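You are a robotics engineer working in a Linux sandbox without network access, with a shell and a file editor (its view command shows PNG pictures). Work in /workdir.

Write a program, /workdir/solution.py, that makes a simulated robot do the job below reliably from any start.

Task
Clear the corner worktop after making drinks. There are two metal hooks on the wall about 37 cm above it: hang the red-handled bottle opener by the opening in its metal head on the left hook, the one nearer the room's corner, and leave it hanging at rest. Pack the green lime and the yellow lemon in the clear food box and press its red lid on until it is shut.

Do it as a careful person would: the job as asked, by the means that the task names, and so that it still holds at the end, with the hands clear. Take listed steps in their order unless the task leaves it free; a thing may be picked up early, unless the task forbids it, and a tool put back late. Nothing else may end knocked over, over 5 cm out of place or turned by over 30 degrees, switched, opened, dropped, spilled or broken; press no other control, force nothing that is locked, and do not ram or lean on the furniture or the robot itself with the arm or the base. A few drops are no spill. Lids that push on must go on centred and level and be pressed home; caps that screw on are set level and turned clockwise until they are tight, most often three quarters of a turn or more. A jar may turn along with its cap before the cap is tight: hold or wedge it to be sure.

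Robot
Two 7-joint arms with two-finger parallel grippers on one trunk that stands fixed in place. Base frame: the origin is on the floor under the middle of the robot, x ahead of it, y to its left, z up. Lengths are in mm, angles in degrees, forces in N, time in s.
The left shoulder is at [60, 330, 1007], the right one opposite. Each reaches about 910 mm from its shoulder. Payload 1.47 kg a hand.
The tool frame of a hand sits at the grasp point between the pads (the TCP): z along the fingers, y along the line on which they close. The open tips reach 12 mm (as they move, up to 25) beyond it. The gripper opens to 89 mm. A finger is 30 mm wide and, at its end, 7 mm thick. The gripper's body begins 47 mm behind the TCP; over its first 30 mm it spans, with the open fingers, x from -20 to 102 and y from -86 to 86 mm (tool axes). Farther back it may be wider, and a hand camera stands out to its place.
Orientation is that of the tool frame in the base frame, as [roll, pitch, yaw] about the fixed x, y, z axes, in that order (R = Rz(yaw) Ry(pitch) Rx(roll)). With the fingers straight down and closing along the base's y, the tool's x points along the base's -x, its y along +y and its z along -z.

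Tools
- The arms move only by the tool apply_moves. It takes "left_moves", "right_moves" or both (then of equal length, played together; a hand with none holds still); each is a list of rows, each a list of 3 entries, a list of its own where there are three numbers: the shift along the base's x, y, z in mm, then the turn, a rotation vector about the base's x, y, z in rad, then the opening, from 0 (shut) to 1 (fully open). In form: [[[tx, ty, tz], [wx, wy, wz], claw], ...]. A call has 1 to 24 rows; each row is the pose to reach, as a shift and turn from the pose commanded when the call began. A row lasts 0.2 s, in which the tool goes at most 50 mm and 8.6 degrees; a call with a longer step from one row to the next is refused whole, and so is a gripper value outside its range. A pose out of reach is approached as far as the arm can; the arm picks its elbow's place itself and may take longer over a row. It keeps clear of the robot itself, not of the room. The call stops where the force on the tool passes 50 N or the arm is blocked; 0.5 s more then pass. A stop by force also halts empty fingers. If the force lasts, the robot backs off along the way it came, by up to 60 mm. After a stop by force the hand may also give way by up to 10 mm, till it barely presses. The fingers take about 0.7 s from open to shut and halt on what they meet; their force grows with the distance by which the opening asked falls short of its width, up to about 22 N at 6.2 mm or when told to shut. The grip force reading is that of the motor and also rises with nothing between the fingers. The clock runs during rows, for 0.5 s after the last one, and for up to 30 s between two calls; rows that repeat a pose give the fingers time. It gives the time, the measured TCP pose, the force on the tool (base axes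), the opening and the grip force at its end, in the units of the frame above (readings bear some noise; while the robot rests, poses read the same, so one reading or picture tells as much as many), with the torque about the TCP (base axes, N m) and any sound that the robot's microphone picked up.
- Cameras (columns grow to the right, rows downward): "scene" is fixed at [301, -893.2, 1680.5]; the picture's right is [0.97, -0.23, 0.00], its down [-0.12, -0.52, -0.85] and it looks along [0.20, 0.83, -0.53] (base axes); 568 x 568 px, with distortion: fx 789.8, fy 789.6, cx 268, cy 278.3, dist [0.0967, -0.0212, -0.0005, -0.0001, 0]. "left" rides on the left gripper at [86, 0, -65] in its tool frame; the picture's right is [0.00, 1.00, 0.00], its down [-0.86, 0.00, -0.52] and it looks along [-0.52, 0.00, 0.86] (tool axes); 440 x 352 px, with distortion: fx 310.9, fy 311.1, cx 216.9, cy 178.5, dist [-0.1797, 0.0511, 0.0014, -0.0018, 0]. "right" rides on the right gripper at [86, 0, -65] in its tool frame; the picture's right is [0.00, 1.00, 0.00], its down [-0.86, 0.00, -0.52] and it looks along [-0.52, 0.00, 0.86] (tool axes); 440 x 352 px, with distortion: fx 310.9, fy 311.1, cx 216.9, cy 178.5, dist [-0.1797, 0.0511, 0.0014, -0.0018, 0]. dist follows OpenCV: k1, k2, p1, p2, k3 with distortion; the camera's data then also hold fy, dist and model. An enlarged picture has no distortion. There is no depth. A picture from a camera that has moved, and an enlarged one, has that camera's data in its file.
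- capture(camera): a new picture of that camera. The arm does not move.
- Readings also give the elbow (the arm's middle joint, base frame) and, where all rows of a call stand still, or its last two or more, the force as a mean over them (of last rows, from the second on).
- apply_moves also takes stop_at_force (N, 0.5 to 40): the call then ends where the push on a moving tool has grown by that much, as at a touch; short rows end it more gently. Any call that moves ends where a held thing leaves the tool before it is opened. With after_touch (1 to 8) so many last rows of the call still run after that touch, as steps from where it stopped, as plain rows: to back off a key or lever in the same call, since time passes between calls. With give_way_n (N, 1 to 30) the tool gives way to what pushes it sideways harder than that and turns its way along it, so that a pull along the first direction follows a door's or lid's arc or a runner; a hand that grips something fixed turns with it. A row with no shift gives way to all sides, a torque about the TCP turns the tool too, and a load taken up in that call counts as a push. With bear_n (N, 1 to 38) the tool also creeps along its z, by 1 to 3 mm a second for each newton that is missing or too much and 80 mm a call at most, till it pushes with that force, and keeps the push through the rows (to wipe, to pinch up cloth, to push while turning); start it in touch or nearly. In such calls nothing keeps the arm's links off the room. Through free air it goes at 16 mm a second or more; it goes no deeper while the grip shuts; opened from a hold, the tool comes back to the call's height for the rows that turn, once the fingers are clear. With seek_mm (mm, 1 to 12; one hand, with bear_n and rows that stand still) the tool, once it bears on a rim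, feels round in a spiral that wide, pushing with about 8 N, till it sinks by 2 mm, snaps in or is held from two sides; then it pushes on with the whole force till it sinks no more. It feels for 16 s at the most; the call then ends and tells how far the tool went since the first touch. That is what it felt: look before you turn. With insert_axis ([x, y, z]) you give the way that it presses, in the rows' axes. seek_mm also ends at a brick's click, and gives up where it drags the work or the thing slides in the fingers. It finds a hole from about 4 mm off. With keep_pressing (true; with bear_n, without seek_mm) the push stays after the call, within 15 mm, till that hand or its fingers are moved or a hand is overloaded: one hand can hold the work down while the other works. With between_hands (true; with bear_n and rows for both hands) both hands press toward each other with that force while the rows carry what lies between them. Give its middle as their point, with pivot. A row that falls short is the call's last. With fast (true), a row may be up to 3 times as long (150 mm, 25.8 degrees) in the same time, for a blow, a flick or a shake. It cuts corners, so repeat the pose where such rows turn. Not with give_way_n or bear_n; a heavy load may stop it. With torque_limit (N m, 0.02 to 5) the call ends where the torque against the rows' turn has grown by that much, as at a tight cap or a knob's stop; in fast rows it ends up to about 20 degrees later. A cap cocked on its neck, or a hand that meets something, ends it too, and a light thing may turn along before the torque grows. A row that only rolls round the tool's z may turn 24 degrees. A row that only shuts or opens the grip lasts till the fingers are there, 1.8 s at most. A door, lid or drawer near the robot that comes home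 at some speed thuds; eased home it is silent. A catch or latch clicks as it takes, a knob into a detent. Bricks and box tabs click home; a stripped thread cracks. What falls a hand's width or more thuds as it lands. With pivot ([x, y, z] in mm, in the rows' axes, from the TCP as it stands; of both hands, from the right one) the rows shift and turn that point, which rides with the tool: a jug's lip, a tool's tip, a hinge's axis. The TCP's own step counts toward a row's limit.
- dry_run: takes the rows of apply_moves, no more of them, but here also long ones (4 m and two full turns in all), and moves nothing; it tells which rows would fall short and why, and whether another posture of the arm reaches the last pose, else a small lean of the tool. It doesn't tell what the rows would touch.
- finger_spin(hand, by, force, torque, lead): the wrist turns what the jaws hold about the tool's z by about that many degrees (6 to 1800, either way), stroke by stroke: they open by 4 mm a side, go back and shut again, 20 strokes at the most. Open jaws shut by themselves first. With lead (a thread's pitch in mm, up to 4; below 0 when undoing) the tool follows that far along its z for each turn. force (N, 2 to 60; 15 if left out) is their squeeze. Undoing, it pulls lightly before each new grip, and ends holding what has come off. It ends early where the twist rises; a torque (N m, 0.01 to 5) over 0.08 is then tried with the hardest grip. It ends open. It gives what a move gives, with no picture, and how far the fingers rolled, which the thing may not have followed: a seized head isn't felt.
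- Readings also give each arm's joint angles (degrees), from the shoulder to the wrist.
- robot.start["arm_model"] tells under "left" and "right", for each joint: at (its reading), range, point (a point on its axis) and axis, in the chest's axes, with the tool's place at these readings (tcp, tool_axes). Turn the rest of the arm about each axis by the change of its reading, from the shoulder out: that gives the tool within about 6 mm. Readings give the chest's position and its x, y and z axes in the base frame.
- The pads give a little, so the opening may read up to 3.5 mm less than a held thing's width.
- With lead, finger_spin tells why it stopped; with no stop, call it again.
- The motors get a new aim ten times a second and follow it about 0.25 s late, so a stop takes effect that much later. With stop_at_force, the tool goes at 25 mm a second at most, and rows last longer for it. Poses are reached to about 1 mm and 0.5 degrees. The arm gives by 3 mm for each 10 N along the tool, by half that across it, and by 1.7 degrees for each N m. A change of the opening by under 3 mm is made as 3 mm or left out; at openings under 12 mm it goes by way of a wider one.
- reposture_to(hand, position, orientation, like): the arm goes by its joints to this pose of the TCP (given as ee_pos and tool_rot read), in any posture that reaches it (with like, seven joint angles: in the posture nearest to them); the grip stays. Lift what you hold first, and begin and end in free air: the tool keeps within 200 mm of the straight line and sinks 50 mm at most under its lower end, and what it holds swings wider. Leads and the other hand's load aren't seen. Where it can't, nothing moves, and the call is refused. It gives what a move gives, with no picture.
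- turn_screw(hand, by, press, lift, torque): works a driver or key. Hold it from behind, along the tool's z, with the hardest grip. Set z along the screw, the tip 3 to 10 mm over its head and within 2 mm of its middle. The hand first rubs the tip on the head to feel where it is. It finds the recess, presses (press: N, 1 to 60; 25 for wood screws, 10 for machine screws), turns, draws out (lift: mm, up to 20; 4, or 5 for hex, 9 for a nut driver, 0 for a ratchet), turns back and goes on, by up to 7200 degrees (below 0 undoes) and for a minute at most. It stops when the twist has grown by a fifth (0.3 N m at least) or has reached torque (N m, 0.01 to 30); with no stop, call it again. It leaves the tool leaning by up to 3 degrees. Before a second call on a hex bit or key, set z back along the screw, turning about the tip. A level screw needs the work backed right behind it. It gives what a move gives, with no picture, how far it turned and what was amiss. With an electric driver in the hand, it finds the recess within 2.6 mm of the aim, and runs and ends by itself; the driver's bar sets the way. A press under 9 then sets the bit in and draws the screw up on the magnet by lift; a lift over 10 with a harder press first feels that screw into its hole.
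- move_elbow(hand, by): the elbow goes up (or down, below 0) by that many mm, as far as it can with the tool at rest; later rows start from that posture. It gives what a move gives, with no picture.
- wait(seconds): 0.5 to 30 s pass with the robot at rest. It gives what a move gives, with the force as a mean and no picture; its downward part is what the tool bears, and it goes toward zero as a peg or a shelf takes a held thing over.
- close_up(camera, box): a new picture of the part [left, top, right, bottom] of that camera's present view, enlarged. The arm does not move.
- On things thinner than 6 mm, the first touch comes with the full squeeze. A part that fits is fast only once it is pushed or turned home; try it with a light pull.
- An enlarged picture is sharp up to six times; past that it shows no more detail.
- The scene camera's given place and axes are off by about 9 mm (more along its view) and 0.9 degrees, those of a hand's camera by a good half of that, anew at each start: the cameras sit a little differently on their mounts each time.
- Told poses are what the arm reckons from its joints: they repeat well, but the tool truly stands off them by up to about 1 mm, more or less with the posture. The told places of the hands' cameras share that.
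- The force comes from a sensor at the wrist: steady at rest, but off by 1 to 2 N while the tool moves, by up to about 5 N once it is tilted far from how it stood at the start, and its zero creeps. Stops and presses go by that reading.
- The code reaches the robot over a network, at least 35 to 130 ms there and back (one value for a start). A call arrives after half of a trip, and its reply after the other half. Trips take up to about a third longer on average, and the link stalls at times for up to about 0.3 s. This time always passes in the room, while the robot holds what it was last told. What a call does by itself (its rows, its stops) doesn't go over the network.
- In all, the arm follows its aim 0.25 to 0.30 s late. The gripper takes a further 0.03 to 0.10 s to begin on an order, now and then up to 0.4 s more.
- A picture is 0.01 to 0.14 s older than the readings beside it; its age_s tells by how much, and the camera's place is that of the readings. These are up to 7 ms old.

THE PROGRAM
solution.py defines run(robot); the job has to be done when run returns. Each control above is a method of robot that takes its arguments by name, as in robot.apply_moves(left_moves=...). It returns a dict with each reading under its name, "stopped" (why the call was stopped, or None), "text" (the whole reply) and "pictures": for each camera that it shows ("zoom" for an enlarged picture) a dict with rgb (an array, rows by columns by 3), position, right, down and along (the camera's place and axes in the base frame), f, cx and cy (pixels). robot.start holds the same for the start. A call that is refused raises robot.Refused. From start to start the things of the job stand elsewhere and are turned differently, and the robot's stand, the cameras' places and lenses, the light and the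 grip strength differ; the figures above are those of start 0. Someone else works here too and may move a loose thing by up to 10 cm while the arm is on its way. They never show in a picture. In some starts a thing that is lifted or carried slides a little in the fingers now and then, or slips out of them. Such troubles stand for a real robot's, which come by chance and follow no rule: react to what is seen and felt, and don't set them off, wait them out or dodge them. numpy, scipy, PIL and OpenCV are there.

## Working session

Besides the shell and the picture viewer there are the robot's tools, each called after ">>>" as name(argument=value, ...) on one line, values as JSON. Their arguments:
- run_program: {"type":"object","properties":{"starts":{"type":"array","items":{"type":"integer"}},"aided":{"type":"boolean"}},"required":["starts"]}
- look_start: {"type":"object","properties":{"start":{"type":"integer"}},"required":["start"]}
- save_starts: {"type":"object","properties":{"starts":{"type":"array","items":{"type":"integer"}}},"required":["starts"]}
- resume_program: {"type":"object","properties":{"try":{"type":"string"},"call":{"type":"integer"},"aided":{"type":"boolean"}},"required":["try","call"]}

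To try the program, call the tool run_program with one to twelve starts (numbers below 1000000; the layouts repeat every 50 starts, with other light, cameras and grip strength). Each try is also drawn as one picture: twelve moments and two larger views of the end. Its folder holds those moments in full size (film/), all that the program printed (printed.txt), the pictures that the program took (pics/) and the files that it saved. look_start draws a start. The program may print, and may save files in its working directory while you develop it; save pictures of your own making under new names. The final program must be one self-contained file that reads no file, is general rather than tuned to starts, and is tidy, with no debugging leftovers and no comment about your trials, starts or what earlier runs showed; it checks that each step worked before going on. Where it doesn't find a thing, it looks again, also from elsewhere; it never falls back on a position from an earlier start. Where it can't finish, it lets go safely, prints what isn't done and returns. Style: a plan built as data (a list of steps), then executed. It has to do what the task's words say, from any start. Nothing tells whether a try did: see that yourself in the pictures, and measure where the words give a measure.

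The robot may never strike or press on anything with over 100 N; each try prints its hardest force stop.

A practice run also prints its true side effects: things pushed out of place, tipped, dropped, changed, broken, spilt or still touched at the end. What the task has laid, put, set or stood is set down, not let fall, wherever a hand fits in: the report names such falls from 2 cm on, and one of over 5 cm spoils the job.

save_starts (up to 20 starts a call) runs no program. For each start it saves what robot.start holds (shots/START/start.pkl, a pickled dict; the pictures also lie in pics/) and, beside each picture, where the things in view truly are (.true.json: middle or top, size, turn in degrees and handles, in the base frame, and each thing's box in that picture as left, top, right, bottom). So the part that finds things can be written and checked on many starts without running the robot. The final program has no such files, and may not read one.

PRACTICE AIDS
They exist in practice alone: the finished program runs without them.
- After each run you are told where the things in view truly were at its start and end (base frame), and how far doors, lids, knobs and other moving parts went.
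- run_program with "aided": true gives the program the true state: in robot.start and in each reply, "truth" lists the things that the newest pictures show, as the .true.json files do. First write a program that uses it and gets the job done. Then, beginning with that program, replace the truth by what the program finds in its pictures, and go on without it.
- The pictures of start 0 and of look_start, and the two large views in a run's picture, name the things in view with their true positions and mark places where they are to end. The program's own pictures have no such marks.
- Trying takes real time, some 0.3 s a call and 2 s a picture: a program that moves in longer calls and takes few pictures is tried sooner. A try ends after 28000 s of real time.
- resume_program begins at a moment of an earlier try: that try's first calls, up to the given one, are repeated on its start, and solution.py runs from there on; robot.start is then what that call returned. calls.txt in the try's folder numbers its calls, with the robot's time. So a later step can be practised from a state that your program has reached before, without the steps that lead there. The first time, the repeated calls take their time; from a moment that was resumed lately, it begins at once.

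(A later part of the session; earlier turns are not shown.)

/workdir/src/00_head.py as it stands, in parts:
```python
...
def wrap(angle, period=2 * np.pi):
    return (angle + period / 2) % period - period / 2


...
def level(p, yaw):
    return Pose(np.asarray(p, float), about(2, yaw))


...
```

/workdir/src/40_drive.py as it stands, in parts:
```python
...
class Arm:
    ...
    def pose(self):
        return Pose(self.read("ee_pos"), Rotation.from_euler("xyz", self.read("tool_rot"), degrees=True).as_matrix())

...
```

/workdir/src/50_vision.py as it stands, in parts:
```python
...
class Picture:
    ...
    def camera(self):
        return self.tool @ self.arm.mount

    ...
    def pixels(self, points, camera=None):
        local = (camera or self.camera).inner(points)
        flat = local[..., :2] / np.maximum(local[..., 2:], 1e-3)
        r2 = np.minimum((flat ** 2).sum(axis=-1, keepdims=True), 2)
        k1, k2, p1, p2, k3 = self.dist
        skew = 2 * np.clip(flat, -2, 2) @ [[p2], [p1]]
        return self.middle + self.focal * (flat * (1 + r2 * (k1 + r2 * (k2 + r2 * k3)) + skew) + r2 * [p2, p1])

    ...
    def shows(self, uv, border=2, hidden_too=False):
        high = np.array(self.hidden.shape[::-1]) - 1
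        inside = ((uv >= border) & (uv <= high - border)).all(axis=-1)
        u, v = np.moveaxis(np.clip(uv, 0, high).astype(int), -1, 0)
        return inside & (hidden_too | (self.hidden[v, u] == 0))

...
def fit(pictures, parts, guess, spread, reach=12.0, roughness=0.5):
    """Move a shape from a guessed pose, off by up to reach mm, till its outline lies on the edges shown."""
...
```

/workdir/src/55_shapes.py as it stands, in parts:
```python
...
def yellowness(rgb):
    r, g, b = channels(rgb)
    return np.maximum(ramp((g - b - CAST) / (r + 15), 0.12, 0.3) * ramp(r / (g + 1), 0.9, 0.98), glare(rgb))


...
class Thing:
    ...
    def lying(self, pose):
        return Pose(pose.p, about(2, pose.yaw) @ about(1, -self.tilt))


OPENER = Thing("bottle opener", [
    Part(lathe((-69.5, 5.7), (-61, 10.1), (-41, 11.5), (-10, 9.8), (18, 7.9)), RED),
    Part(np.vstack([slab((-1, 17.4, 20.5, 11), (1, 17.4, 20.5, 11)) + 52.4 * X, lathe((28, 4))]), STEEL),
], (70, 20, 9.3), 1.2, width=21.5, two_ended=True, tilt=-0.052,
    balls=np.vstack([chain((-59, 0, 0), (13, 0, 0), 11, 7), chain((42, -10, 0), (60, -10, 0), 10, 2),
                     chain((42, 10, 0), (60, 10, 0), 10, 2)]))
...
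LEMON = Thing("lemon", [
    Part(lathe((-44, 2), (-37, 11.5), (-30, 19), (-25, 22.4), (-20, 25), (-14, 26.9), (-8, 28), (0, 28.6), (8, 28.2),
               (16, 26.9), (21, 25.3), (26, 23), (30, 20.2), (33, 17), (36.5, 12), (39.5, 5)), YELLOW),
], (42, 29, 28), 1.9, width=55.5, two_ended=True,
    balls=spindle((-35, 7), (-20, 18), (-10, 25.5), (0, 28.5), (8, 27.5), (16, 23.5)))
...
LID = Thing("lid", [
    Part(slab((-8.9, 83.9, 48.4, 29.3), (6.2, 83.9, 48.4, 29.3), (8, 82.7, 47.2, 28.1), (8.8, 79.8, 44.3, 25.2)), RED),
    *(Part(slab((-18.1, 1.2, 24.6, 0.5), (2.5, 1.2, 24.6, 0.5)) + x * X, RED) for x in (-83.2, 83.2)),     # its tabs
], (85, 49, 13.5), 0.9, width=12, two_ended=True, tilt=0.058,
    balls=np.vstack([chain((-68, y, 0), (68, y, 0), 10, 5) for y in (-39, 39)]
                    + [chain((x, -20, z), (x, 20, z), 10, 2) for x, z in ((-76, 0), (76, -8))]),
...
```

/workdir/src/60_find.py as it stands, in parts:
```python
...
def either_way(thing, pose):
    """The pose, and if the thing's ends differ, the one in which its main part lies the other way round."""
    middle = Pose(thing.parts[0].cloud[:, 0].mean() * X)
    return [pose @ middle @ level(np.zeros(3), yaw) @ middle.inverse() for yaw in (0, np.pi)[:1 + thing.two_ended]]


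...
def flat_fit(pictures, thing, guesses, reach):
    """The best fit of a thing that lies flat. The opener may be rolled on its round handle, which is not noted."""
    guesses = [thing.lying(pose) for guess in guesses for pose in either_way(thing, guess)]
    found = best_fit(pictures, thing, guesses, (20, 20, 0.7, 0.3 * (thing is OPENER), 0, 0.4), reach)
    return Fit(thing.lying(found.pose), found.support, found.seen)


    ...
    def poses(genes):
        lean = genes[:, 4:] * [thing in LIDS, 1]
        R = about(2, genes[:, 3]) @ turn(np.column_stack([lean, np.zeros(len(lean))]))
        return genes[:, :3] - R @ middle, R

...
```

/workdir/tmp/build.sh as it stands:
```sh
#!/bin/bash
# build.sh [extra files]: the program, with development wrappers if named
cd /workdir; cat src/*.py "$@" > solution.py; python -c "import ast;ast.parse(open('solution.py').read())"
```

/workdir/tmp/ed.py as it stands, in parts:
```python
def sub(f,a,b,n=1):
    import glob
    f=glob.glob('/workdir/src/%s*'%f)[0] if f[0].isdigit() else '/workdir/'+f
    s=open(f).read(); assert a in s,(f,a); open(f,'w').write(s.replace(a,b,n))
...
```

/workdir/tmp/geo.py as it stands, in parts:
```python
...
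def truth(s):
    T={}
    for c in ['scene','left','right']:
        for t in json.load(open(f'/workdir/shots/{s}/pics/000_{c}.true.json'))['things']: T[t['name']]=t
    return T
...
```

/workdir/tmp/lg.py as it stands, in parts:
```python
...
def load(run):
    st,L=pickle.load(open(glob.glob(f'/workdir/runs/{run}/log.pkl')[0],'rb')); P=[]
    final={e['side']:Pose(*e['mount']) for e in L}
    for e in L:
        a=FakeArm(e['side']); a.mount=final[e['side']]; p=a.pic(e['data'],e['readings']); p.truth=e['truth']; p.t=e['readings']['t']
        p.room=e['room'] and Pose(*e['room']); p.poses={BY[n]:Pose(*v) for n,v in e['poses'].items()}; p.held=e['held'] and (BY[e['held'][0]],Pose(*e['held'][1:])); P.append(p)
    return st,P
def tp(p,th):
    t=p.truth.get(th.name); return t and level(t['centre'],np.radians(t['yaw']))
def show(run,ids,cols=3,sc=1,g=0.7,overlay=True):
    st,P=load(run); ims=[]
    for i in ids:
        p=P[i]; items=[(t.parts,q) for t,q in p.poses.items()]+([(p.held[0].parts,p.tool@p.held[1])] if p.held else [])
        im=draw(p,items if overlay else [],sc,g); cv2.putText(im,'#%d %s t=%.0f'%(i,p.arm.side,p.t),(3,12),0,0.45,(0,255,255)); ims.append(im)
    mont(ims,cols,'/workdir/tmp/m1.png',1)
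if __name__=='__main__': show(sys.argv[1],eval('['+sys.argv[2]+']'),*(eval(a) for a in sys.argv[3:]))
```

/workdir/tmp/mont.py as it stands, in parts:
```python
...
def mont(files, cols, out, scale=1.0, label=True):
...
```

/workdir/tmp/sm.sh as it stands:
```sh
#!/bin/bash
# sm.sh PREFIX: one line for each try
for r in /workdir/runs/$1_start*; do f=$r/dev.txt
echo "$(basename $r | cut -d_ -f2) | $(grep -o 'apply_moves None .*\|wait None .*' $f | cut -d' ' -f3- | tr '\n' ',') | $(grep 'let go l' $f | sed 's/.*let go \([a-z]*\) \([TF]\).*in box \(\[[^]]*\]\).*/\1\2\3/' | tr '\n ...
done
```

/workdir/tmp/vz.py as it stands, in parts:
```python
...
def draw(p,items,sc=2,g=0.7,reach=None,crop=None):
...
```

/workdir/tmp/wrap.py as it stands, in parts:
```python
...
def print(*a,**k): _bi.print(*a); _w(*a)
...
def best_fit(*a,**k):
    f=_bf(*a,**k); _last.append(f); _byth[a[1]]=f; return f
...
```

```bash
cd /workdir/tmp; export OMP_NUM_THREADS=1; cat > lem1.py <<'E'
from lg import *
st,P=load('056_start250')
for i in (18,19,20,21,22,23,24,25,26,27,28,29):
    p=P[i]; T=tp(p,LEMON)
    out=[]
    for pitch,rough in ((0,1.9),(0,2.4),(0.2,1.9),(0.2,2.2)):
        gs=either_way(LEMON,LEMON.lying(level([*T.p[:2]+[1,1],828],T.yaw+0.05)))
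        f=max((fit([p],LEMON.parts,g,(20,20,0.7,0,pitch,0.4),8,rough) for g in gs),key=lambda f:f.merit)
        out.append('%.2f %s y%3.0f p%3.0f'%(f.merit,(f.pose.p-T.p)[:2],np.degrees(wrap(f.pose.yaw-T.yaw,np.pi)),np.degrees(np.arcsin(f.pose.R[2,0]))))
    print(i,' | '.join(out), p.truth['lemon'].get('size'))
E
python lem1.py
```

```text
18 0.99 [-0.9 -3.9] y  4 p  0 | 1.00 [-0.9 -3.9] y  4 p  0 | 0.99 [-0.9 -3.9] y  4 p -1 | 0.99 [-0.9 -3.9] y  4 p -1 [84.0, 58.0, 57.0]
19 0.98 [-1.  -3.3] y  4 p  0 | 0.98 [-1.  -3.2] y  4 p  0 | 0.98 [-0.8 -3.3] y  4 p  2 | 0.99 [-0.9 -3.3] y  4 p  2 [84.0, 58.0, 57.0]
20 0.71 [ 0.6 -0.1] y -0 p  0 | 0.76 [ 0.8 -0.1] y -1 p  0 | 0.91 [ 1.7 -1.1] y -1 p 17 | 0.91 [ 1.7 -1.1] y -1 p 17 [84.0, 58.0, 57.0]
21 0.51 [-0.4 -1.1] y  9 p  0 | 0.53 [-0.4 -1.2] y 10 p  0 | 0.70 [ 1.9 -1.9] y -0 p 18 | 0.70 [ 1.9 -1.9] y -0 p 18 [84.0, 58.0, 57.0]
22 0.95 [-0.  1.] y  1 p  0 | 0.98 [0.1 0.7] y  1 p  0 | 1.00 [-0.3  0.9] y -2 p 13 | 1.00 [-0.3  0.9] y -2 p 12 [84.0, 58.0, 57.0]
23 0.55 [ 2.5 -2.2] y -5 p  0 | 0.58 [ 2.2 -1.9] y -5 p  0 | 0.71 [0.9 0.4] y -1 p 16 | 0.71 [0.9 0.4] y -1 p 16 [84.0, 58.0, 57.0]
24 0.52 [-0.6 -1.6] y 11 p  0 | 0.54 [-0.7 -1.8] y 12 p  0 | 0.69 [ 1.8 -2.3] y -0 p 18 | 0.68 [ 2.6 -2.9] y  0 p-19 [84.0, 58.0, 57.0]
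25 0.95 [0.7 0.2] y  1 p  0 | 0.98 [ 0.9 -0.1] y  2 p  0 | 1.00 [0.5 0.2] y -2 p 13 | 1.00 [0.5 0.2] y -2 p 13 [84.0, 58.0, 57.0]
26 0.52 [ 0.5 -0.4] y  4 p  0 | 0.58 [ 0.9 -0.4] y  2 p  0 | 0.72 [ 2.  -1.3] y -1 p 17 | 0.72 [ 2.6 -1.6] y -0 p-20 [84.0, 58.0, 57.0]
27 0.96 [0.2 0.2] y  1 p  0 | 0.98 [ 0.3 -0. ] y  2 p  0 | 1.00 [-0.1  0.2] y -2 p 13 | 1.00 [-0.   0.2] y -2 p 12 [84.0, 58.0, 57.0]
28 0.77 [0.6 0.1] y -2 p  0 | 0.82 [ 0.8 -0. ] y -2 p  0 | 0.96 [ 1.6 -0.7] y -0 p 16 | 0.96 [ 1.6 -0.7] y -0 p 16 [84.0, 58.0, 57.0]
29 0.99 [0.8 0. ] y  5 p  0 | 1.00 [ 0.7 -0. ] y  5 p  0 | 1.00 [0.5 0.3] y  3 p  6 | 1.00 [0.5 0.2] y  3 p  6 [84.0, 58.0, 57.0]
```

```bash
cd /workdir/tmp; export OMP_NUM_THREADS=1; cat > lem2.py <<'E'
from lg import *
st,P=load('056_start250')
p=P[21]
print(p.rgb.max(axis=(0,1)))
for u in (160,180,200,220,240,255,262,266,270,274,280): print(u,p.rgb[185,u],yellowness(p.rgb[185,u]).round(2))
E
python lem2.py; ls ../runs | sed 's/_start.*//' | sort | uniq -c | tail -12; ls ../runs/05[0-6]*/log.pkl | wc -l
```

```text
[190.  184.5 181.3]
160 [130.3 110.5   9. ] 1.0
180 [179.6 162.8  59.1] 1.0
200 [183.6 180.8 107.1] 1.0
220 [182.2 181.3 158.7] 0.0
240 [182.4 179.5 171. ] 0.0
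255 [178.8 177.5 168.9] 0.0
262 [180.5 177.9 168.2] 0.0
266 [182.5 180.5 170.5] 0.0
270 [84.8 75.8 56. ] 0.0
274 [54.5 46.2 30. ] 0.0
280 [46.3 41.9 35.2] 0.0
      1 045
      1 046
      1 047
     12 048
     12 049
      1 050
      1 051
     12 052
     12 053
      8 054
      8 055
     12 056
54
```

```bash
cd /workdir/tmp; export OMP_NUM_THREADS=1; nproc; cat > lem3.py <<'E'
from lg import *
from multiprocessing import Pool
import os
def one(run):
    st,P=load(run); R=[]
    for i,p in enumerate(P):
        T=tp(p,LEMON)
        if not T or not p.room or (p.held and p.held[0] is LEMON) or abs(T.p[2]-829)>8: continue
        if not p.shows(p.pixels(T.p[None]),15)[0] or LID in p.poses and p.poses[LID].p[2]>840 or (p.held and p.held[0] is LID): continue
        row=[]
        for pitch in (0,0.15):
            gs=either_way(LEMON,LEMON.lying(level([*T.p[:2]+[2,-2],828+4*(T.p[2]>831)],T.yaw+0.1)))
            f=max((fit([p],LEMON.parts,g,(20,20,0.7,0,pitch,0.4),8,1.9) for g in gs),key=lambda f:f.merit)
            row+=[f.merit,np.linalg.norm((f.pose.p-T.p)[:2]),abs(np.degrees(wrap(f.pose.yaw-T.yaw,np.pi))),f.seen]
        R.append((run,i,np.linalg.norm(p.camera.p-T.p),*row))
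    return R
runs=[r.split('/')[3] for r in sorted(glob.glob('/workdir/runs/05[2-6]*/log.pkl'))]
with Pool(os.cpu_count()) as pool: R=sum(pool.map(one,runs),[])
A=np.array([r[2:] for r in R]); pickle.dump(R,open('lem3.pkl','wb'))
for name,m in (('near',(A[:,0]<260)&(A[:,4]>0.6)),('far',(A[:,0]>=260)&(A[:,4]>0.6))):
    print(name,m.sum())
    for o in (1,5):
        print('  merit',np.percentile(A[m,o],[0,1,5,25,50]).round(2).tolist(),'pos',np.percentile(A[m,o+1],[50,90,99]),'yaw',np.percentile(A[m,o+2],[50,90,99]))
E
timeout 500 python lem3.py
```

```text
1
near 291
  merit [0.3, 0.37, 0.45, 0.72, 0.82] pos [2.6 5.2 8.3] yaw [ 3.5  9.1 13.1]
  merit [0.3, 0.37, 0.48, 0.78, 0.91] pos [2.9 4.7 6.7] yaw [ 3.   8.5 13.7]
far 200
  merit [0.25, 0.3, 0.46, 0.67, 0.89] pos [3.2 5.9 9. ] yaw [ 4.6 10.8 23.5]
  merit [0.25, 0.3, 0.47, 0.72, 0.94] pos [3.2 5.4 8. ] yaw [ 2.8  8.4 18.1]
```

```bash
cd /workdir/tmp; export OMP_NUM_THREADS=1; python - <<'E'
import pickle
R=pickle.load(open('lem3.pkl','rb'))
for r in sorted(R,key=lambda r:r[7])[:70]:
    if r[10]>0.6: print(r[0],r[1],' '.join('%.2f'%x for x in r[2:]))
E
```

```text
053_start216 13 473.56 0.25 2.72 2.39 1.00 0.25 2.69 2.46 1.00
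055_start6 16 285.93 0.27 8.50 4.43 0.85 0.27 9.26 5.58 0.86
055_start44 10 293.19 0.30 5.35 4.15 0.77 0.30 5.13 2.36 0.77
052_start189 30 231.35 0.30 6.25 2.26 1.00 0.30 6.23 2.23 1.00
056_start293 40 256.41 0.32 3.52 3.65 1.00 0.32 3.78 3.07 1.00
052_start189 29 308.68 0.35 5.41 2.83 1.00 0.34 5.41 2.87 1.00
052_start189 28 243.90 0.37 5.07 1.87 1.00 0.37 5.07 1.82 1.00
056_start283 14 338.55 0.35 4.14 4.63 0.74 0.37 4.12 4.47 0.75
056_start293 39 233.62 0.37 3.24 4.48 1.00 0.37 3.23 4.49 1.00
056_start293 30 257.96 0.39 5.26 9.27 1.00 0.40 5.24 9.85 1.00
056_start293 37 245.72 0.41 4.03 4.89 1.00 0.41 4.04 4.92 1.00
055_start31 16 200.97 0.41 4.79 17.09 1.00 0.41 4.76 16.98 1.00
056_start293 38 309.87 0.41 4.20 4.98 1.00 0.41 4.22 4.99 1.00
055_start2 38 291.68 0.41 6.35 4.38 1.00 0.43 5.06 1.19 1.00
056_start259 26 240.81 0.42 3.41 7.99 0.72 0.43 3.92 7.92 0.67
053_start225 32 191.38 0.41 3.51 0.94 0.73 0.44 3.65 11.37 0.74
052_start145 29 230.76 0.45 8.03 10.61 1.00 0.44 9.64 11.19 1.00
055_start6 15 315.78 0.44 5.44 24.78 1.00 0.45 6.33 6.34 1.00
054_start12 22 252.54 0.43 4.71 12.37 1.00 0.46 3.11 8.13 1.00
054_start17 20 308.67 0.47 1.25 2.40 0.65 0.46 2.15 3.74 0.67
052_start118 23 329.34 0.46 4.22 14.36 0.60 0.46 4.23 12.60 0.61
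054_start12 31 253.92 0.43 3.95 9.15 1.00 0.47 2.10 8.34 1.00
054_start12 42 350.15 0.44 4.47 9.31 1.00 0.47 3.20 8.48 1.00
056_start255 38 253.92 0.47 14.77 2.24 0.70 0.47 14.35 2.22 0.70
054_start12 25 248.64 0.44 4.76 12.74 1.00 0.47 3.11 8.45 1.00
054_start12 44 247.14 0.45 3.39 9.90 1.00 0.48 1.54 8.93 1.00
054_start12 36 257.27 0.44 2.79 9.30 1.00 0.48 0.60 7.75 1.00
054_start12 47 253.29 0.44 3.24 9.44 1.00 0.48 1.32 8.37 1.00
054_start12 28 252.76 0.45 3.41 9.31 1.00 0.48 1.36 8.11 1.00
055_start44 9 387.31 0.46 2.26 6.59 0.74 0.49 2.01 5.89 0.74
055_start2 61 248.10 0.48 9.54 5.30 0.65 0.49 9.80 4.55 0.65
054_start12 41 253.77 0.44 3.33 9.97 1.00 0.49 1.36 8.09 1.00
053_start213 9 494.38 0.50 2.35 5.37 1.00 0.49 2.25 5.43 1.00
054_start12 23 348.36 0.47 4.90 12.63 0.97 0.50 3.84 8.59 1.00
054_start12 50 252.27 0.45 2.95 10.05 1.00 0.50 0.61 7.83 1.00
055_start31 12 200.44 0.50 3.43 8.08 1.00 0.50 4.11 8.52 1.00
055_start31 15 245.84 0.51 3.82 13.67 1.00 0.51 4.31 14.83 1.00
052_start145 28 275.31 0.50 8.08 10.75 1.00 0.51 7.87 10.63 1.00
052_start101 28 251.97 0.51 4.13 1.05 1.00 0.51 4.02 0.84 1.00
054_start2 19 430.92 0.53 3.27 5.34 0.71 0.53 3.26 3.44 0.69
055_start22 12 205.10 0.46 5.51 10.11 1.00 0.53 2.80 0.37 1.00
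054_start12 29 324.76 0.53 5.90 6.05 1.00 0.53 4.95 6.74 1.00
055_start9 20 290.63 0.53 4.41 6.21 1.00 0.53 4.39 5.89 1.00
052_start114 26 265.06 0.53 4.40 0.94 1.00 0.53 3.98 1.12 1.00
056_start263 9 497.50 0.54 4.76 7.14 1.00 0.54 4.74 6.89 1.00
054_start12 48 325.86 0.53 4.88 6.01 1.00 0.54 4.86 6.01 1.00
052_start144 29 265.58 0.52 3.57 0.54 1.00 0.54 3.31 2.58 1.00
055_start6 17 208.07 0.54 3.19 8.92 1.00 0.55 3.91 13.58 1.00
```

```bash
cd /workdir/tmp; export OMP_NUM_THREADS=1; cat > lem4.py <<'E'
from lg import *
ims=[]
for run,i in [('053_start216',13),('052_start189',30),('056_start293',39),('056_start293',30),('055_start31',16),('053_start225',32),('052_start145',29),('054_start12',36),('052_start101',28),('055_start9',20),('052_start114',26),('052_start144',29)]:
    st,P=load(run); p=P[i]; T=tp(p,LEMON)
    im=draw(p,[(LEMON.parts,T)],1,0.8); u,v=np.clip(p.pixels(T.p[None])[0],(110,88),(330,264)).astype(int)
    im=cv2.resize(im[v-88:v+88,u-110:u+110],None,fx=1.5,fy=1.5); cv2.putText(im,'%s %d max %s'%(run[4:],i,p.rgb.max(axis=(0,1)).astype(int)),(3,12),0,0.45,(0,255,255)); ims.append(im)
mont(ims,4,'/workdir/tmp/m1.png',1)
E
python lem4.py
```

```text
(no output)
```

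View /workdir/tmp/m1.png

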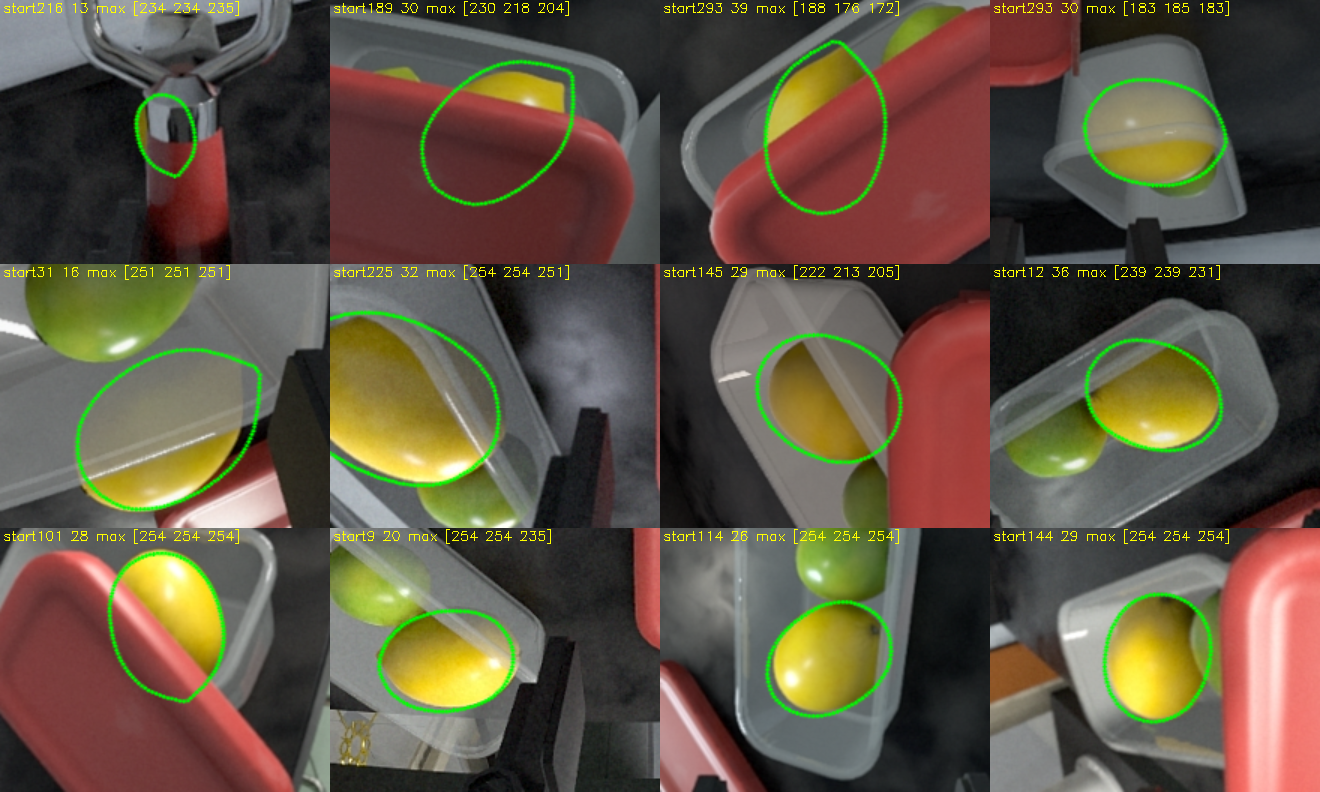

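```bash
cd /workdir/tmp; export OMP_NUM_THREADS=1; cp -r ../src ../old/src_k; cat ed.py; python - <<'E'
from ed import *
sub('60','''    """The best fit of a thing that lies flat. The opener may be rolled on its round handle, which is not noted."""
''','''    """The best fit of a thing that lies flat. The opener may be rolled and the lemon tipped, which is not noted."""
''')
sub('60','''    found = best_fit(pictures, thing, guesses, (20, 20, 0.7, 0.3 * (thing is OPENER), 0, 0.4), reach)
''','''    spread = (20, 20, 0.7, 0.3 * (thing is OPENER), 0.15 * (thing is LEMON), 0.4)
    found = best_fit(pictures, thing, guesses, spread, reach)
''')
E
./build.sh tmp/wrap.py; awk 'length>120' ../src/*.py; grep -n "uniform(-420" ../src/80_steps.py
```

```text
def sub(f,a,b,n=1):
    import glob
    f=glob.glob('/workdir/src/%s*'%f)[0] if f[0].isdigit() else '/workdir/'+f
    s=open(f).read(); assert a in s,(f,a); open(f,'w').write(s.replace(a,b,n))
def between(f,a,b,new):
    import glob
    f=glob.glob('/workdir/src/%s*'%f)[0] if f[0].isdigit() else '/workdir/'+f
    s=open(f).read(); i=s.index(a); j=s.index(b,i) if b else len(s); open(f,'w').write(s[:i]+new+s[j:])
63:    plates = find_hooks(look_at(room.outer([0, cell.rng.uniform(-420, -340), 410]), (slant, slant / 2), 430), room)
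```

>>> run_program(starts=[316,330,307,318,339,345,335,320,334,340,314,338], aided=true)

```text
start 316: the program ran to its end; ended at 369 s after 208 calls; force stops 0; side effects: none; picture: runs/057_start316/film.png
truly, at the start (base frame, mm): bottle opener middle [489.0, 502.0, 812.0], turned 179.0 degrees; left corner hook top [753.0, 258.0, 1172.0], turned -90.0 degrees; lime middle [390.0, 268.0, 823.0], turned 90.0 degrees; food box middle [305.0, 206.0, 830.0], turned 92.0 degrees; lemon middle [682.0, 236.0, 828.0], turned -5.0 degrees; lid middle [409.0, -30.0, 813.0], turned 0.0 degrees
truly, at the end (base frame, mm): bottle opener middle [751.0, 257.0, 1108.0], turned -170.0 degrees; left corner hook top [753.0, 258.0, 1172.0], turned -90.0 degrees; food box middle [299.0, 205.0, 830.0], turned 93.0 degrees; light switch middle [355.0, 540.0, 1236.0], turned to 6.0 degrees (shut -6.0, open 6.0)
truly, parts that move: left pan cupboard door turns from 0 (shut) to 88 (open) degrees: 0 at the start, 0 to 0 on the way, 0 at the end; light switch turns from -6 (shut) to 6 (open) degrees: 6 at the start, 6 to 6 on the way, 6 at the end
END real 411s

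start 330: the program ran to its end; ended at 386 s after 200 calls; force stops 0; side effects: none; picture: runs/057_start330/film.png
truly, at the start (base frame, mm): bottle opener middle [538.0, 502.0, 812.0], turned -10.0 degrees; lime middle [270.0, 417.0, 823.0], turned 174.0 degrees; food box middle [341.0, 153.0, 830.0], turned -60.0 degrees; lemon middle [533.0, 145.0, 828.0], turned -179.0 degrees; light switch middle [355.0, 540.0, 1236.0], turned to 6.0 degrees (shut -6.0, open 6.0); lid middle [409.0, -30.0, 813.0], turned 0.0 degrees
truly, at the end (base frame, mm): food box middle [338.0, 150.0, 830.0], turned -58.0 degrees; lemon middle [322.0, 173.0, 832.0], turned 72.0 degrees; light switch middle [355.0, 540.0, 1236.0], turned to 6.0 degrees (shut -6.0, open 6.0)
truly, parts that move: light switch turns from -6 (shut) to 6 (open) degrees: 6 at the start, 6 to 6 on the way, 6 at the end; left pan cupboard door turns from 0 (shut) to 88 (open) degrees: 0 at the start, 0 to 0 on the way, 0 at the end
Setback: the lid slipped out of the hand.
END real 420s

start 307: the program ran to its end; ended at 398 s after 219 calls; force stops 0; side effects: none; picture: runs/057_start307/film.png
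truly, at the start (base frame, mm): bottle opener middle [848.0, 226.0, 812.0], turned -63.0 degrees; left corner hook top [903.0, 158.0, 1172.0], turned -90.0 degrees; lime middle [657.0, 216.0, 823.0], turned 96.0 degrees; food box middle [485.0, 17.0, 830.0], turned 4.0 degrees; lemon middle [765.0, -81.0, 828.0], turned 178.0 degrees
truly, at the end (base frame, mm): bottle opener middle [896.0, 156.0, 1110.0], turned -120.0 degrees; left corner hook top [903.0, 158.0, 1172.0], turned -90.0 degrees; lime middle [518.0, 16.0, 827.0], turned 104.0 degrees; food box middle [485.0, 16.0, 830.0], turned 4.0 degrees; lemon middle [454.0, 12.0, 833.0], turned 133.0 degrees; light switch middle [505.0, 440.0, 1236.0], turned to 6.0 degrees (shut -6.0, open 6.0)
truly, parts that move: left pan cupboard door turns from 0 (shut) to 88 (open) degrees: 0 at the start, 0 to 0 on the way, 0 at the end; light switch turns from -6 (shut) to 6 (open) degrees: 6 at the start, 6 to 6 on the way, 6 at the end
END real 429s

start 318: the program ran to its end; ended at 307 s after 170 calls; force stops 0; side effects: none; picture: runs/057_start318/film.png
truly, at the start (base frame, mm): bottle opener middle [518.0, 436.0, 812.0], turned -162.0 degrees; lime middle [370.0, 373.0, 823.0], turned 5.0 degrees; food box middle [386.0, 63.0, 830.0], turned 173.0 degrees; lemon middle [671.0, 39.0, 828.0], turned -2.0 degrees; light switch middle [405.0, 490.0, 1236.0], turned to 6.0 degrees (shut -6.0, open 6.0)
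truly, at the end (base frame, mm): bottle opener middle [800.0, 209.0, 1108.0], turned 133.0 degrees; food box middle [387.0, 60.0, 830.0], turned 173.0 degrees; light switch middle [405.0, 490.0, 1236.0], turned to 6.0 degrees (shut -6.0, open 6.0)
truly, parts that move: light switch turns from -6 (shut) to 6 (open) degrees: 6 at the start, 6 to 6 on the way, 6 at the end; left pan cupboard door turns from 0 (shut) to 88 (open) degrees: 0 at the start, 0 to 0 on the way, 0 at the end
END real 329s

start 339: the program ran to its end; ended at 331 s after 176 calls; force stops 0; side effects: none; picture: runs/057_start339/film.png
truly, at the start (base frame, mm): bottle opener middle [818.0, -122.0, 812.0], turned 115.0 degrees; left corner hook top [857.0, -491.0, 1172.0], turned -135.0 degrees; lime middle [873.0, -234.0, 823.0], turned 138.0 degrees; food box middle [602.0, -143.0, 830.0], turned -23.0 degrees; lemon middle [642.0, -397.0, 828.0], turned -132.0 degrees; light switch middle [774.0, -10.0, 1236.0], turned to 6.0 degrees (shut -6.0, open 6.0)
truly, at the end (base frame, mm): bottle opener middle [849.0, -484.0, 1110.0], turned 132.0 degrees; left corner hook top [857.0, -491.0, 1172.0], turned -135.0 degrees; lime middle [604.0, -160.0, 828.0], turned 63.0 degrees; food box middle [574.0, -151.0, 830.0], turned -27.0 degrees; lemon middle [547.0, -134.0, 833.0], turned -157.0 degrees; right sliding door middle [432.0, 473.0, 969.0], slid to 0.0 (shut 0.0, open 560.0)
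truly, parts that move: light switch turns from -6 (shut) to 6 (open) degrees: 6 at the start, 6 to 6 on the way, 6 at the end; right sliding door slides from 0 (shut) to 560 (open) mm: 0 at the start, 0 to 0 on the way, 0 at the end; left pan cupboard door turns from 0 (shut) to 88 (open) degrees: 0 at the start, 0 to 0 on the way, 0 at the end
END real 383s

start 345: the program ran to its end; ended at 396 s after 223 calls; force stops 0; side effects: none; picture: runs/057_start345/film.png
truly, at the start (base frame, mm): bottle opener middle [746.0, 347.0, 812.0], turned -87.0 degrees; left corner hook top [803.0, 158.0, 1172.0], turned -90.0 degrees; lime middle [583.0, 180.0, 823.0], turned 90.0 degrees; food box middle [492.0, 63.0, 830.0], turned -158.0 degrees; lemon middle [712.0, -95.0, 828.0], turned -85.0 degrees; lid middle [459.0, -130.0, 813.0], turned 0.0 degrees
truly, at the end (base frame, mm): bottle opener middle [799.0, 159.0, 1110.0], turned 30.0 degrees; left corner hook top [803.0, 158.0, 1172.0], turned -90.0 degrees; food box middle [486.0, 59.0, 830.0], turned -161.0 degrees; light switch middle [405.0, 440.0, 1236.0], turned to 6.0 degrees (shut -6.0, open 6.0)
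truly, parts that move: right pan cupboard door turns from 0 (shut) to 100 (open) degrees: 0 at the start, 0 to 0 on the way, 0 at the end; light switch turns from -6 (shut) to 6 (open) degrees: 6 at the start, 6 to 6 on the way, 6 at the end
Setback: the bottle opener slipped out of the hand.
Setback: the lid slipped out of the hand.
END real 429s

start 335: the program ran to its end; ended at 457 s after 253 calls; force stops 0; side effects: none; picture: runs/057_start335/film.png
truly, at the start (base frame, mm): bottle opener middle [750.0, 196.0, 812.0], turned -142.0 degrees; left corner hook top [853.0, 158.0, 1172.0], turned -90.0 degrees; lime middle [552.0, 315.0, 823.0], turned -2.0 degrees; food box middle [410.0, 69.0, 830.0], turned 101.0 degrees; lemon middle [621.0, 121.0, 828.0], turned 1.0 degrees
truly, at the end (base frame, mm): bottle opener middle [849.0, 158.0, 1109.0], turned 166.0 degrees; left corner hook top [853.0, 158.0, 1172.0], turned -90.0 degrees; food box middle [409.0, 68.0, 830.0], turned 100.0 degrees; light switch middle [455.0, 440.0, 1236.0], turned to 6.0 degrees (shut -6.0, open 6.0)
truly, parts that move: right pan cupboard door turns from 0 (shut) to 100 (open) degrees: 0 at the start, 0 to 0 on the way, 0 at the end; light switch turns from -6 (shut) to 6 (open) degrees: 6 at the start, 6 to 6 on the way, 6 at the end
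Setback: the bottle opener slipped out of the hand.
Setback: the bottle opener slipped out of the hand.
Setback: the bottle opener slipped out of the hand.
END real 484s

start 320: the program ran to its end; ended at 309 s after 170 calls; force stops 0; side effects: none; picture: runs/057_start320/film.png
truly, at the start (base frame, mm): bottle opener middle [709.0, 70.0, 812.0], turned 6.0 degrees; left corner hook top [853.0, 158.0, 1172.0], turned -90.0 degrees; lime middle [527.0, 352.0, 823.0], turned -175.0 degrees; food box middle [454.0, 86.0, 830.0], turned 32.0 degrees; lemon middle [786.0, 153.0, 828.0], turned 89.0 degrees; light switch middle [455.0, 440.0, 1236.0], turned to 6.0 degrees (shut -6.0, open 6.0)
truly, at the end (base frame, mm): bottle opener middle [843.0, 158.0, 1110.0], turned 170.0 degrees; left corner hook top [853.0, 158.0, 1172.0], turned -90.0 degrees; lime middle [429.0, 61.0, 828.0], turned -48.0 degrees; food box middle [453.0, 83.0, 830.0], turned 32.0 degrees; lemon middle [480.0, 97.0, 832.0], turned 86.0 degrees; light switch middle [455.0, 440.0, 1236.0], turned to 6.0 degrees (shut -6.0, open 6.0)
truly, parts that move: light switch turns from -6 (shut) to 6 (open) degrees: 6 at the start, 6 to 6 on the way, 6 at the end; right pan cupboard door turns from 0 (shut) to 100 (open) degrees: 0 at the start, 0 to 0 on the way, 0 at the end
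END real 346s

start 334: the program ran to its end; ended at 392 s after 221 calls; force stops 0; side effects: none; picture: runs/057_start334/film.png
truly, at the start (base frame, mm): bottle opener middle [768.0, 361.0, 812.0], turned 60.0 degrees; left corner hook top [853.0, 158.0, 1172.0], turned -90.0 degrees; lime middle [389.0, 308.0, 823.0], turned -176.0 degrees; food box middle [555.0, 153.0, 830.0], turned -72.0 degrees; lemon middle [639.0, -68.0, 828.0], turned -93.0 degrees; light switch middle [455.0, 440.0, 1236.0], turned to 6.0 degrees (shut -6.0, open 6.0)
truly, at the end (base frame, mm): bottle opener middle [846.0, 158.0, 1109.0], turned 153.0 degrees; left corner hook top [853.0, 158.0, 1172.0], turned -90.0 degrees; lime middle [562.0, 125.0, 827.0], turned -151.0 degrees; food box middle [555.0, 152.0, 830.0], turned -71.0 degrees; lemon middle [544.0, 176.0, 832.0], turned 61.0 degrees; light switch middle [455.0, 440.0, 1236.0], turned to 6.0 degrees (shut -6.0, open 6.0)
truly, parts that move: light switch turns from -6 (shut) to 6 (open) degrees: 6 at the start, 6 to 6 on the way, 6 at the end; left pan cupboard door turns from 0 (shut) to 88 (open) degrees: 0 at the start, 0 to 0 on the way, 0 at the end
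Setback: the bottle opener slipped out of the hand.
Setback: the lid slipped out of the hand.
END real 416s

start 340: the program ran to its end; ended at 295 s after 158 calls; force stops 0; side effects: none; picture: runs/057_start340/film.png
truly, at the start (base frame, mm): bottle opener middle [792.0, 262.0, 812.0], turned 36.0 degrees; left corner hook top [853.0, 208.0, 1172.0], turned -90.0 degrees; lime middle [416.0, 432.0, 823.0], turned 95.0 degrees; food box middle [514.0, 195.0, 830.0], turned 138.0 degrees; lemon middle [710.0, 50.0, 828.0], turned 0.0 degrees; lid middle [509.0, -80.0, 813.0], turned 0.0 degrees
truly, at the end (base frame, mm): bottle opener middle [844.0, 207.0, 1110.0], turned -175.0 degrees; left corner hook top [853.0, 208.0, 1172.0], turned -90.0 degrees; lime middle [482.0, 212.0, 828.0], turned 44.0 degrees; food box middle [510.0, 193.0, 830.0], turned 137.0 degrees; lemon middle [528.0, 169.0, 832.0], turned -1.0 degrees; light switch middle [455.0, 490.0, 1236.0], turned to 6.0 degrees (shut -6.0, open 6.0)
truly, parts that move: left pan cupboard door turns from 0 (shut) to 88 (open) degrees: 0 at the start, 0 to 0 on the way, 0 at the end; light switch turns from -6 (shut) to 6 (open) degrees: 6 at the start, 6 to 6 on the way, 6 at the end
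END real 322s

start 314: the program ran to its end; ended at 544 s after 308 calls; force stops 0; side effects: none; picture: runs/057_start314/film.png
truly, at the start (base frame, mm): bottle opener middle [732.0, -4.0, 812.0], turned 112.0 degrees; left corner hook top [803.0, 158.0, 1172.0], turned -90.0 degrees; lime middle [387.0, 262.0, 823.0], turned 6.0 degrees; food box middle [447.0, 65.0, 830.0], turned 135.0 degrees; lemon middle [593.0, -32.0, 828.0], turned -90.0 degrees; lid middle [459.0, -130.0, 813.0], turned 0.0 degrees
truly, at the end (base frame, mm): bottle opener middle [796.0, 158.0, 1109.0], turned 158.0 degrees; left corner hook top [803.0, 158.0, 1172.0], turned -90.0 degrees; food box middle [440.0, 77.0, 830.0], turned 145.0 degrees; lemon middle [425.0, 90.0, 832.0], turned -85.0 degrees; light switch middle [405.0, 440.0, 1236.0], turned to 6.0 degrees (shut -6.0, open 6.0)
truly, parts that move: left pan cupboard door turns from 0 (shut) to 88 (open) degrees: 0 at the start, 0 to 0 on the way, 0 at the end; light switch turns from -6 (shut) to 6 (open) degrees: 6 at the start, 6 to 6 on the way, 6 at the end
Setback: the lid slipped out of the hand.
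Setback: the fingers did not catch the lid.
Setback: the fingers did not catch the lid.
Setback: the fingers did not catch the lid.
END real 564s

start 338: the program ran to its end; ended at 372 s after 200 calls; force stops 0; side effects: none; picture: runs/057_start338/film.png
truly, at the start (base frame, mm): bottle opener middle [739.0, 166.0, 812.0], turned -71.0 degrees; left corner hook top [903.0, 158.0, 1172.0], turned -90.0 degrees; lime middle [453.0, 370.0, 823.0], turned -83.0 degrees; food box middle [588.0, 83.0, 830.0], turned 5.0 degrees; lemon middle [691.0, -85.0, 828.0], turned -91.0 degrees; light switch middle [505.0, 440.0, 1236.0], turned to 6.0 degrees (shut -6.0, open 6.0)
truly, at the end (base frame, mm): bottle opener middle [893.0, 158.0, 1110.0], turned 161.0 degrees; left corner hook top [903.0, 158.0, 1172.0], turned -90.0 degrees; food box middle [588.0, 86.0, 830.0], turned 5.0 degrees; light switch middle [505.0, 440.0, 1236.0], turned to 6.0 degrees (shut -6.0, open 6.0)
truly, parts that move: light switch turns from -6 (shut) to 6 (open) degrees: 6 at the start, 6 to 6 on the way, 6 at the end; left pan cupboard door turns from 0 (shut) to 88 (open) degrees: 0 at the start, 0 to 0 on the way, 0 at the end
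Setback: the right hand does not reach that far.
END real 393s
```

```bash
cd /workdir/tmp; ./sm.sh 057; W=190 ./d 057_start314 | sed -n '/STEP put the lid on/,$p' | grep -v "food box seen\|lime seen\|lemon seen" | head -90
```

```text
start307 | snap, | limeT[31.8 -3.1 0.5] lemonT[-25.2 -1.1 12.7] lidT[0.2 -2.2 30.8]  | drag 1 set 1 near 0 ref 0 shun 0 cf 0 ns 0 bug 0
start314 | snap, | limeT[-33.9 -2.9 -0.4] lemonT[21.2 -1.2 12.5] lidT[-0.3 2. 30.2]  | drag 0 set 0 near 1 ref 0 shun 0 cf 0 ns 0 bug 0
start316 | snap, | limeT[-32.8 -3.1 -0.3] lemonT[24. 0.1 14.9] lidT[0. 2.3 30.3]  | drag 1 set 0 near 1 ref 0 shun 0 cf 0 ns 0 bug 0
start318 | snap, | limeT[-32.8 -2.7 0.1] lemonT[20.4 -1.2 12.2] lidT[-0.3 2.5 30.7]  | drag 0 set 0 near 2 ref 0 shun 0 cf 0 ns 0 bug 0
start320 | snap, | limeT[-32.4 -2.7 0.5] lemonT[25.5 -2.2 12.3] lidT[-0. -3. 33.3]  | drag 0 set 0 near 0 ref 0 shun 0 cf 0 ns 0 bug 0
start330 | snap, | limeT[-32.7 -2.7 -0.5] lemonT[28.3 0.3 12.4] lidT[-0.4 2.2 31.6]  | drag 1 set 0 near 1 ref 0 shun 0 cf 0 ns 0 bug 0
start334 | snap, | limeT[-31.1 -3.1 0.2] lemonT[26.5 1.7 11.8] lidT[-0.3 2.3 31.1]  | drag 0 set 0 near 1 ref 0 shun 0 cf 0 ns 0 bug 0
start335 | snap, | limeT[-32.5 -2.9 0.5] lemonT[27.7 -1.6 12.3] lidT[-0.5 2.4 31.3]  | drag 0 set 0 near 0 ref 0 shun 0 cf 0 ns 0 bug 0
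start338 | snap, | limeT[-33. -3.4 -0.1] lemonT[21.4 -0.3 12.2] lidT[0.1 2.8 30.9]  | drag 0 set 0 near 0 ref 0 shun 0 cf 0 ns 0 bug 0
start339 | snap, | limeT[33.3 -2.6 -0.2] lemonT[-25.8 3.2 12. ] lidT[0.3 -2.4 31. ]  | drag 2 set 0 near 0 ref 0 shun 0 cf 0 ns 0 bug 0
start340 | snap, | limeT[33. -1. -0.3] lemonT[-25.8 -0.4 12.4] lidT[0.2 2.5 30.9]  | drag 0 set 0 near 0 ref 0 shun 0 cf 0 ns 0 bug 0
start345 | snap, | limeT[-34.1 -3.1 -0.5] lemonT[28.2 1.3 11.6] lidT[-0.1 -2.8 31.8]  | drag 0 set 0 near 1 ref 0 shun 0 cf 0 ns 0 bug 0
 231.0 STEP put the lid on (real 259s, call 137)
 231.0 grasp lid ('left', [0.06, -0.0, -1.0], 'k0', 'o40') 0.1s
 254.8 #22 lid seen 0.86/0.94 [458.7 -132.4 814.8] moved 3 err [-0.3 -2.4 1.8] 0°
 258.9 #23 lid seen 0.92/0.92 [459.1 -132.1 813.9] moved 1 err [0.1 -2.1 0.9] 0°
 266.0 feel left 5.4 [-0.3 -0.2 5.4] [469.6 -171.7 843.4] [0.2 -0.3 0. ]
 271.0 ! apply_moves stopped in row 7 (left hand): the held thing left the tool; the commanded pose is now the measured one None
Setback: the lid slipped out of the hand.
 286.6 #27 inspect lid 0.90 (array([532.6, 25.1, 852.5]), 'tilt 24', 'err [-0.4 -0.9 0.5] -0°')
 286.6 grasp lid ('right', [-0.4, -0.01, -0.92], 'k0', 'o40') 0.4s
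 309.1 #28 lid seen 0.92/0.90 [532.4 24.6 853.3] moved 1 err [-0.6 -1.4 1.3] -1°
 314.0 #29 lid seen 0.87/0.90 [532. 24.9 852.2] moved 1 err [-1. -1.1 0.2] -1°
Setback: the fingers did not catch the lid.
 347.0 #33 inspect lid 0.96 (array([535.6, 34.6, 851.7]), 'tilt 24', 'err [-0.4 -1.4 -0.3] -0°')
 347.0 grasp lid ('right', [-0.39, 0.11, -0.91], 'k0', 'o40') 0.4s
 353.2 #34 lid seen 0.92/0.90 [536. 34.3 852.3] moved 1 err [-0. -1.7 0.3] -0°
 357.3 #35 lid seen 0.90/0.90 [534.8 34.4 851.5] moved 1 err [-1.2 -1.6 -0.5] -0°
Setback: the fingers did not catch the lid.
 381.4 #39 inspect lid 0.96 (array([535.7, 48.6, 852.2]), 'tilt 24', 'err [-0.3 -0.4 0.2] -0°')
 381.4 grasp lid ('left', [-0.41, 0.04, -0.91], 'k0', 'o40') 0.4s
 395.8 #40 lid seen 0.91/0.92 [535.1 48.9 853.6] moved 2 err [-0.9 -0.1 1.6] -0°
 400.0 #41 lid seen 0.90/0.92 [535.6 48.7 852.6] moved 1 err [-0.4 -0.3 0.6] 0°
Setback: the fingers did not catch the lid.
 433.3 #45 inspect lid 0.91 (array([532.1, 55.6, 852.8]), 'tilt 24', 'err [-0.9 -1.4 -0.2] -0°')
 433.3 grasp lid ('right', [-0.21, -0.13, -0.97], 'k0', 'o40') 0.6s
 455.0 #46 lid seen 0.93/0.95 [532. 55.4 852.5] moved 0 err [-1. -1.6 -0.5] -1°
 459.0 #47 lid seen 0.93/0.92 [531.9 55.7 851.8] moved 1 err [-1.1 -1.3 -1.2] -1°
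 465.9 feel left 3.8 [1.1 1. 3.6] [519.8 25.9 893.9] [0.6 -0.2 0.6]
 470.6 #48 in hand 0.98 [-11.1 42. 38.7] [-176.4 0.2 24.2] w 11.9 err [-0.7 -1.2 -0.9] -1°
 472.8 #49 in hand 0.88 [-11.1 42. 39. ] [-176.5 0.1 24.2] w 11.9 err [-0.2 -1.4 -1.7] 0°
 484.0 feel left 5.5 [0.3 0.1 5.5] [399.4 53.9 893.3] [0.3 0. 0. ]
 484.0 #50 in hand 1.00 [-10.8 42.1 39.3] [-176.2 0.8 24.4] w 11.9 err [0.3 -1.5 -1.2] -0°
 485.9 let go lid True w 11.9->24.1 [441.3 77.5 859.8] in box [-0.3 2. 30.2] [0.3 0. 0. ]
 496.4 STEP press the lid shut (real 521s, call 290)
 501.3 #52 lid seen 1.00/0.76 [440.9 78.4 860. ] moved 1 err [-0.1 -0.6 -1. ] -0°
 509.9 feel left 5.7 [0.1 0.2 5.7] [440.9 78.2 888.9] [0.4 -0.1 0.3]
 515.9 ! apply_moves None snap
 524.4 STEP put the food box back (real 549s, call 302)
 524.4 STEP leave the lid shut (real 549s, call 302)
 543.8 STEP withdraw the hands (real 564s, call 308)
END real 564s
```

```bash
cd /workdir/runs; for r in $(ls | grep -E "^0(3[5-9]|4|5)"); do n=$(grep -c "did not catch" $r/printed.txt 2>/dev/null); l=$(grep -E "inspect (upturned )?lid" $r/printed.txt | grep -vE "tilt [0-9]'" | wc -l); if [ "$n" != "0" -o "$l" != "0" ]; then echo "$r catchfail $n leaning-inspects $l notdone $(grep -c 'Not done' $r/printed.txt) drags $(grep -c 'DRAG lid' $r/printed.txt)"; fi; done; ls | grep -E "^0(3[5-9]|4|5)" | wc -l; cd ../tmp; W=190 ./d 057_start338 | grep -B8 -A6 "does not reach"
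```

```text
037_start23 catchfail 1 leaning-inspects 0 notdone 0 drags 0
045_start25 catchfail 4 leaning-inspects 0 notdone 3 drags 0
048_start19 catchfail 1 leaning-inspects 0 notdone 0 drags 0
057_start314 catchfail 3 leaning-inspects 0 notdone 0 drags 0
115
 277.2 #24 lemon seen 0.95/0.78 [619.1 85.6 831.9] moved 1 err [0.1 0.6 -1.1] -3°
 289.1 feel left 6.0 [-0.2 0.4 6. ] [573.4 128. 890.5] [0.2 0.2 0.6]
 289.1 #25 in hand 0.97 [-10.3 -42.6 29.8] [-179.4 -0.2 0.6] w 12.0 err [-0.3 0.6 -0.5] 0°
 291.1 let go lid True w 12.0->24.0 [587.7 86.6 860.5] in box [0.1 2.8 30.9] [0.1 0.3 -0.2]
 301.2 STEP press the lid shut (real 324s, call 171)
 305.9 #27 lid seen 0.93/0.89 [587.9 86.8 861.4] moved 1 err [-0.1 0.8 0.4] 0°
 314.8 feel left 6.1 [-0.1 -0.3 6.1] [587.6 85.9 889.3] [0.3 0.2 0.2]
 320.8 ! apply_moves None snap
Setback: the right hand does not reach that far.
 337.1 #29 lid seen 0.95/0.91 [588.1 85.3 858.7] moved 2 err [0.1 -0.7 -0.3] -0°
 345.9 feel left 5.0 [0.3 0.2 5. ] [588.2 85.5 888.2] [0. 0.2 0.1]
 352.4 STEP put the food box back (real 378s, call 194)
 352.4 STEP leave the lid shut (real 378s, call 194)
 371.6 STEP withdraw the hands (real 393s, call 200)
END real 393s
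```

```bash
cd /workdir/tmp; export OMP_NUM_THREADS=1; python lg.py 057_start314 27,29,30,35,41,47 3 1 0.7 True
```

```text
(no output)
```

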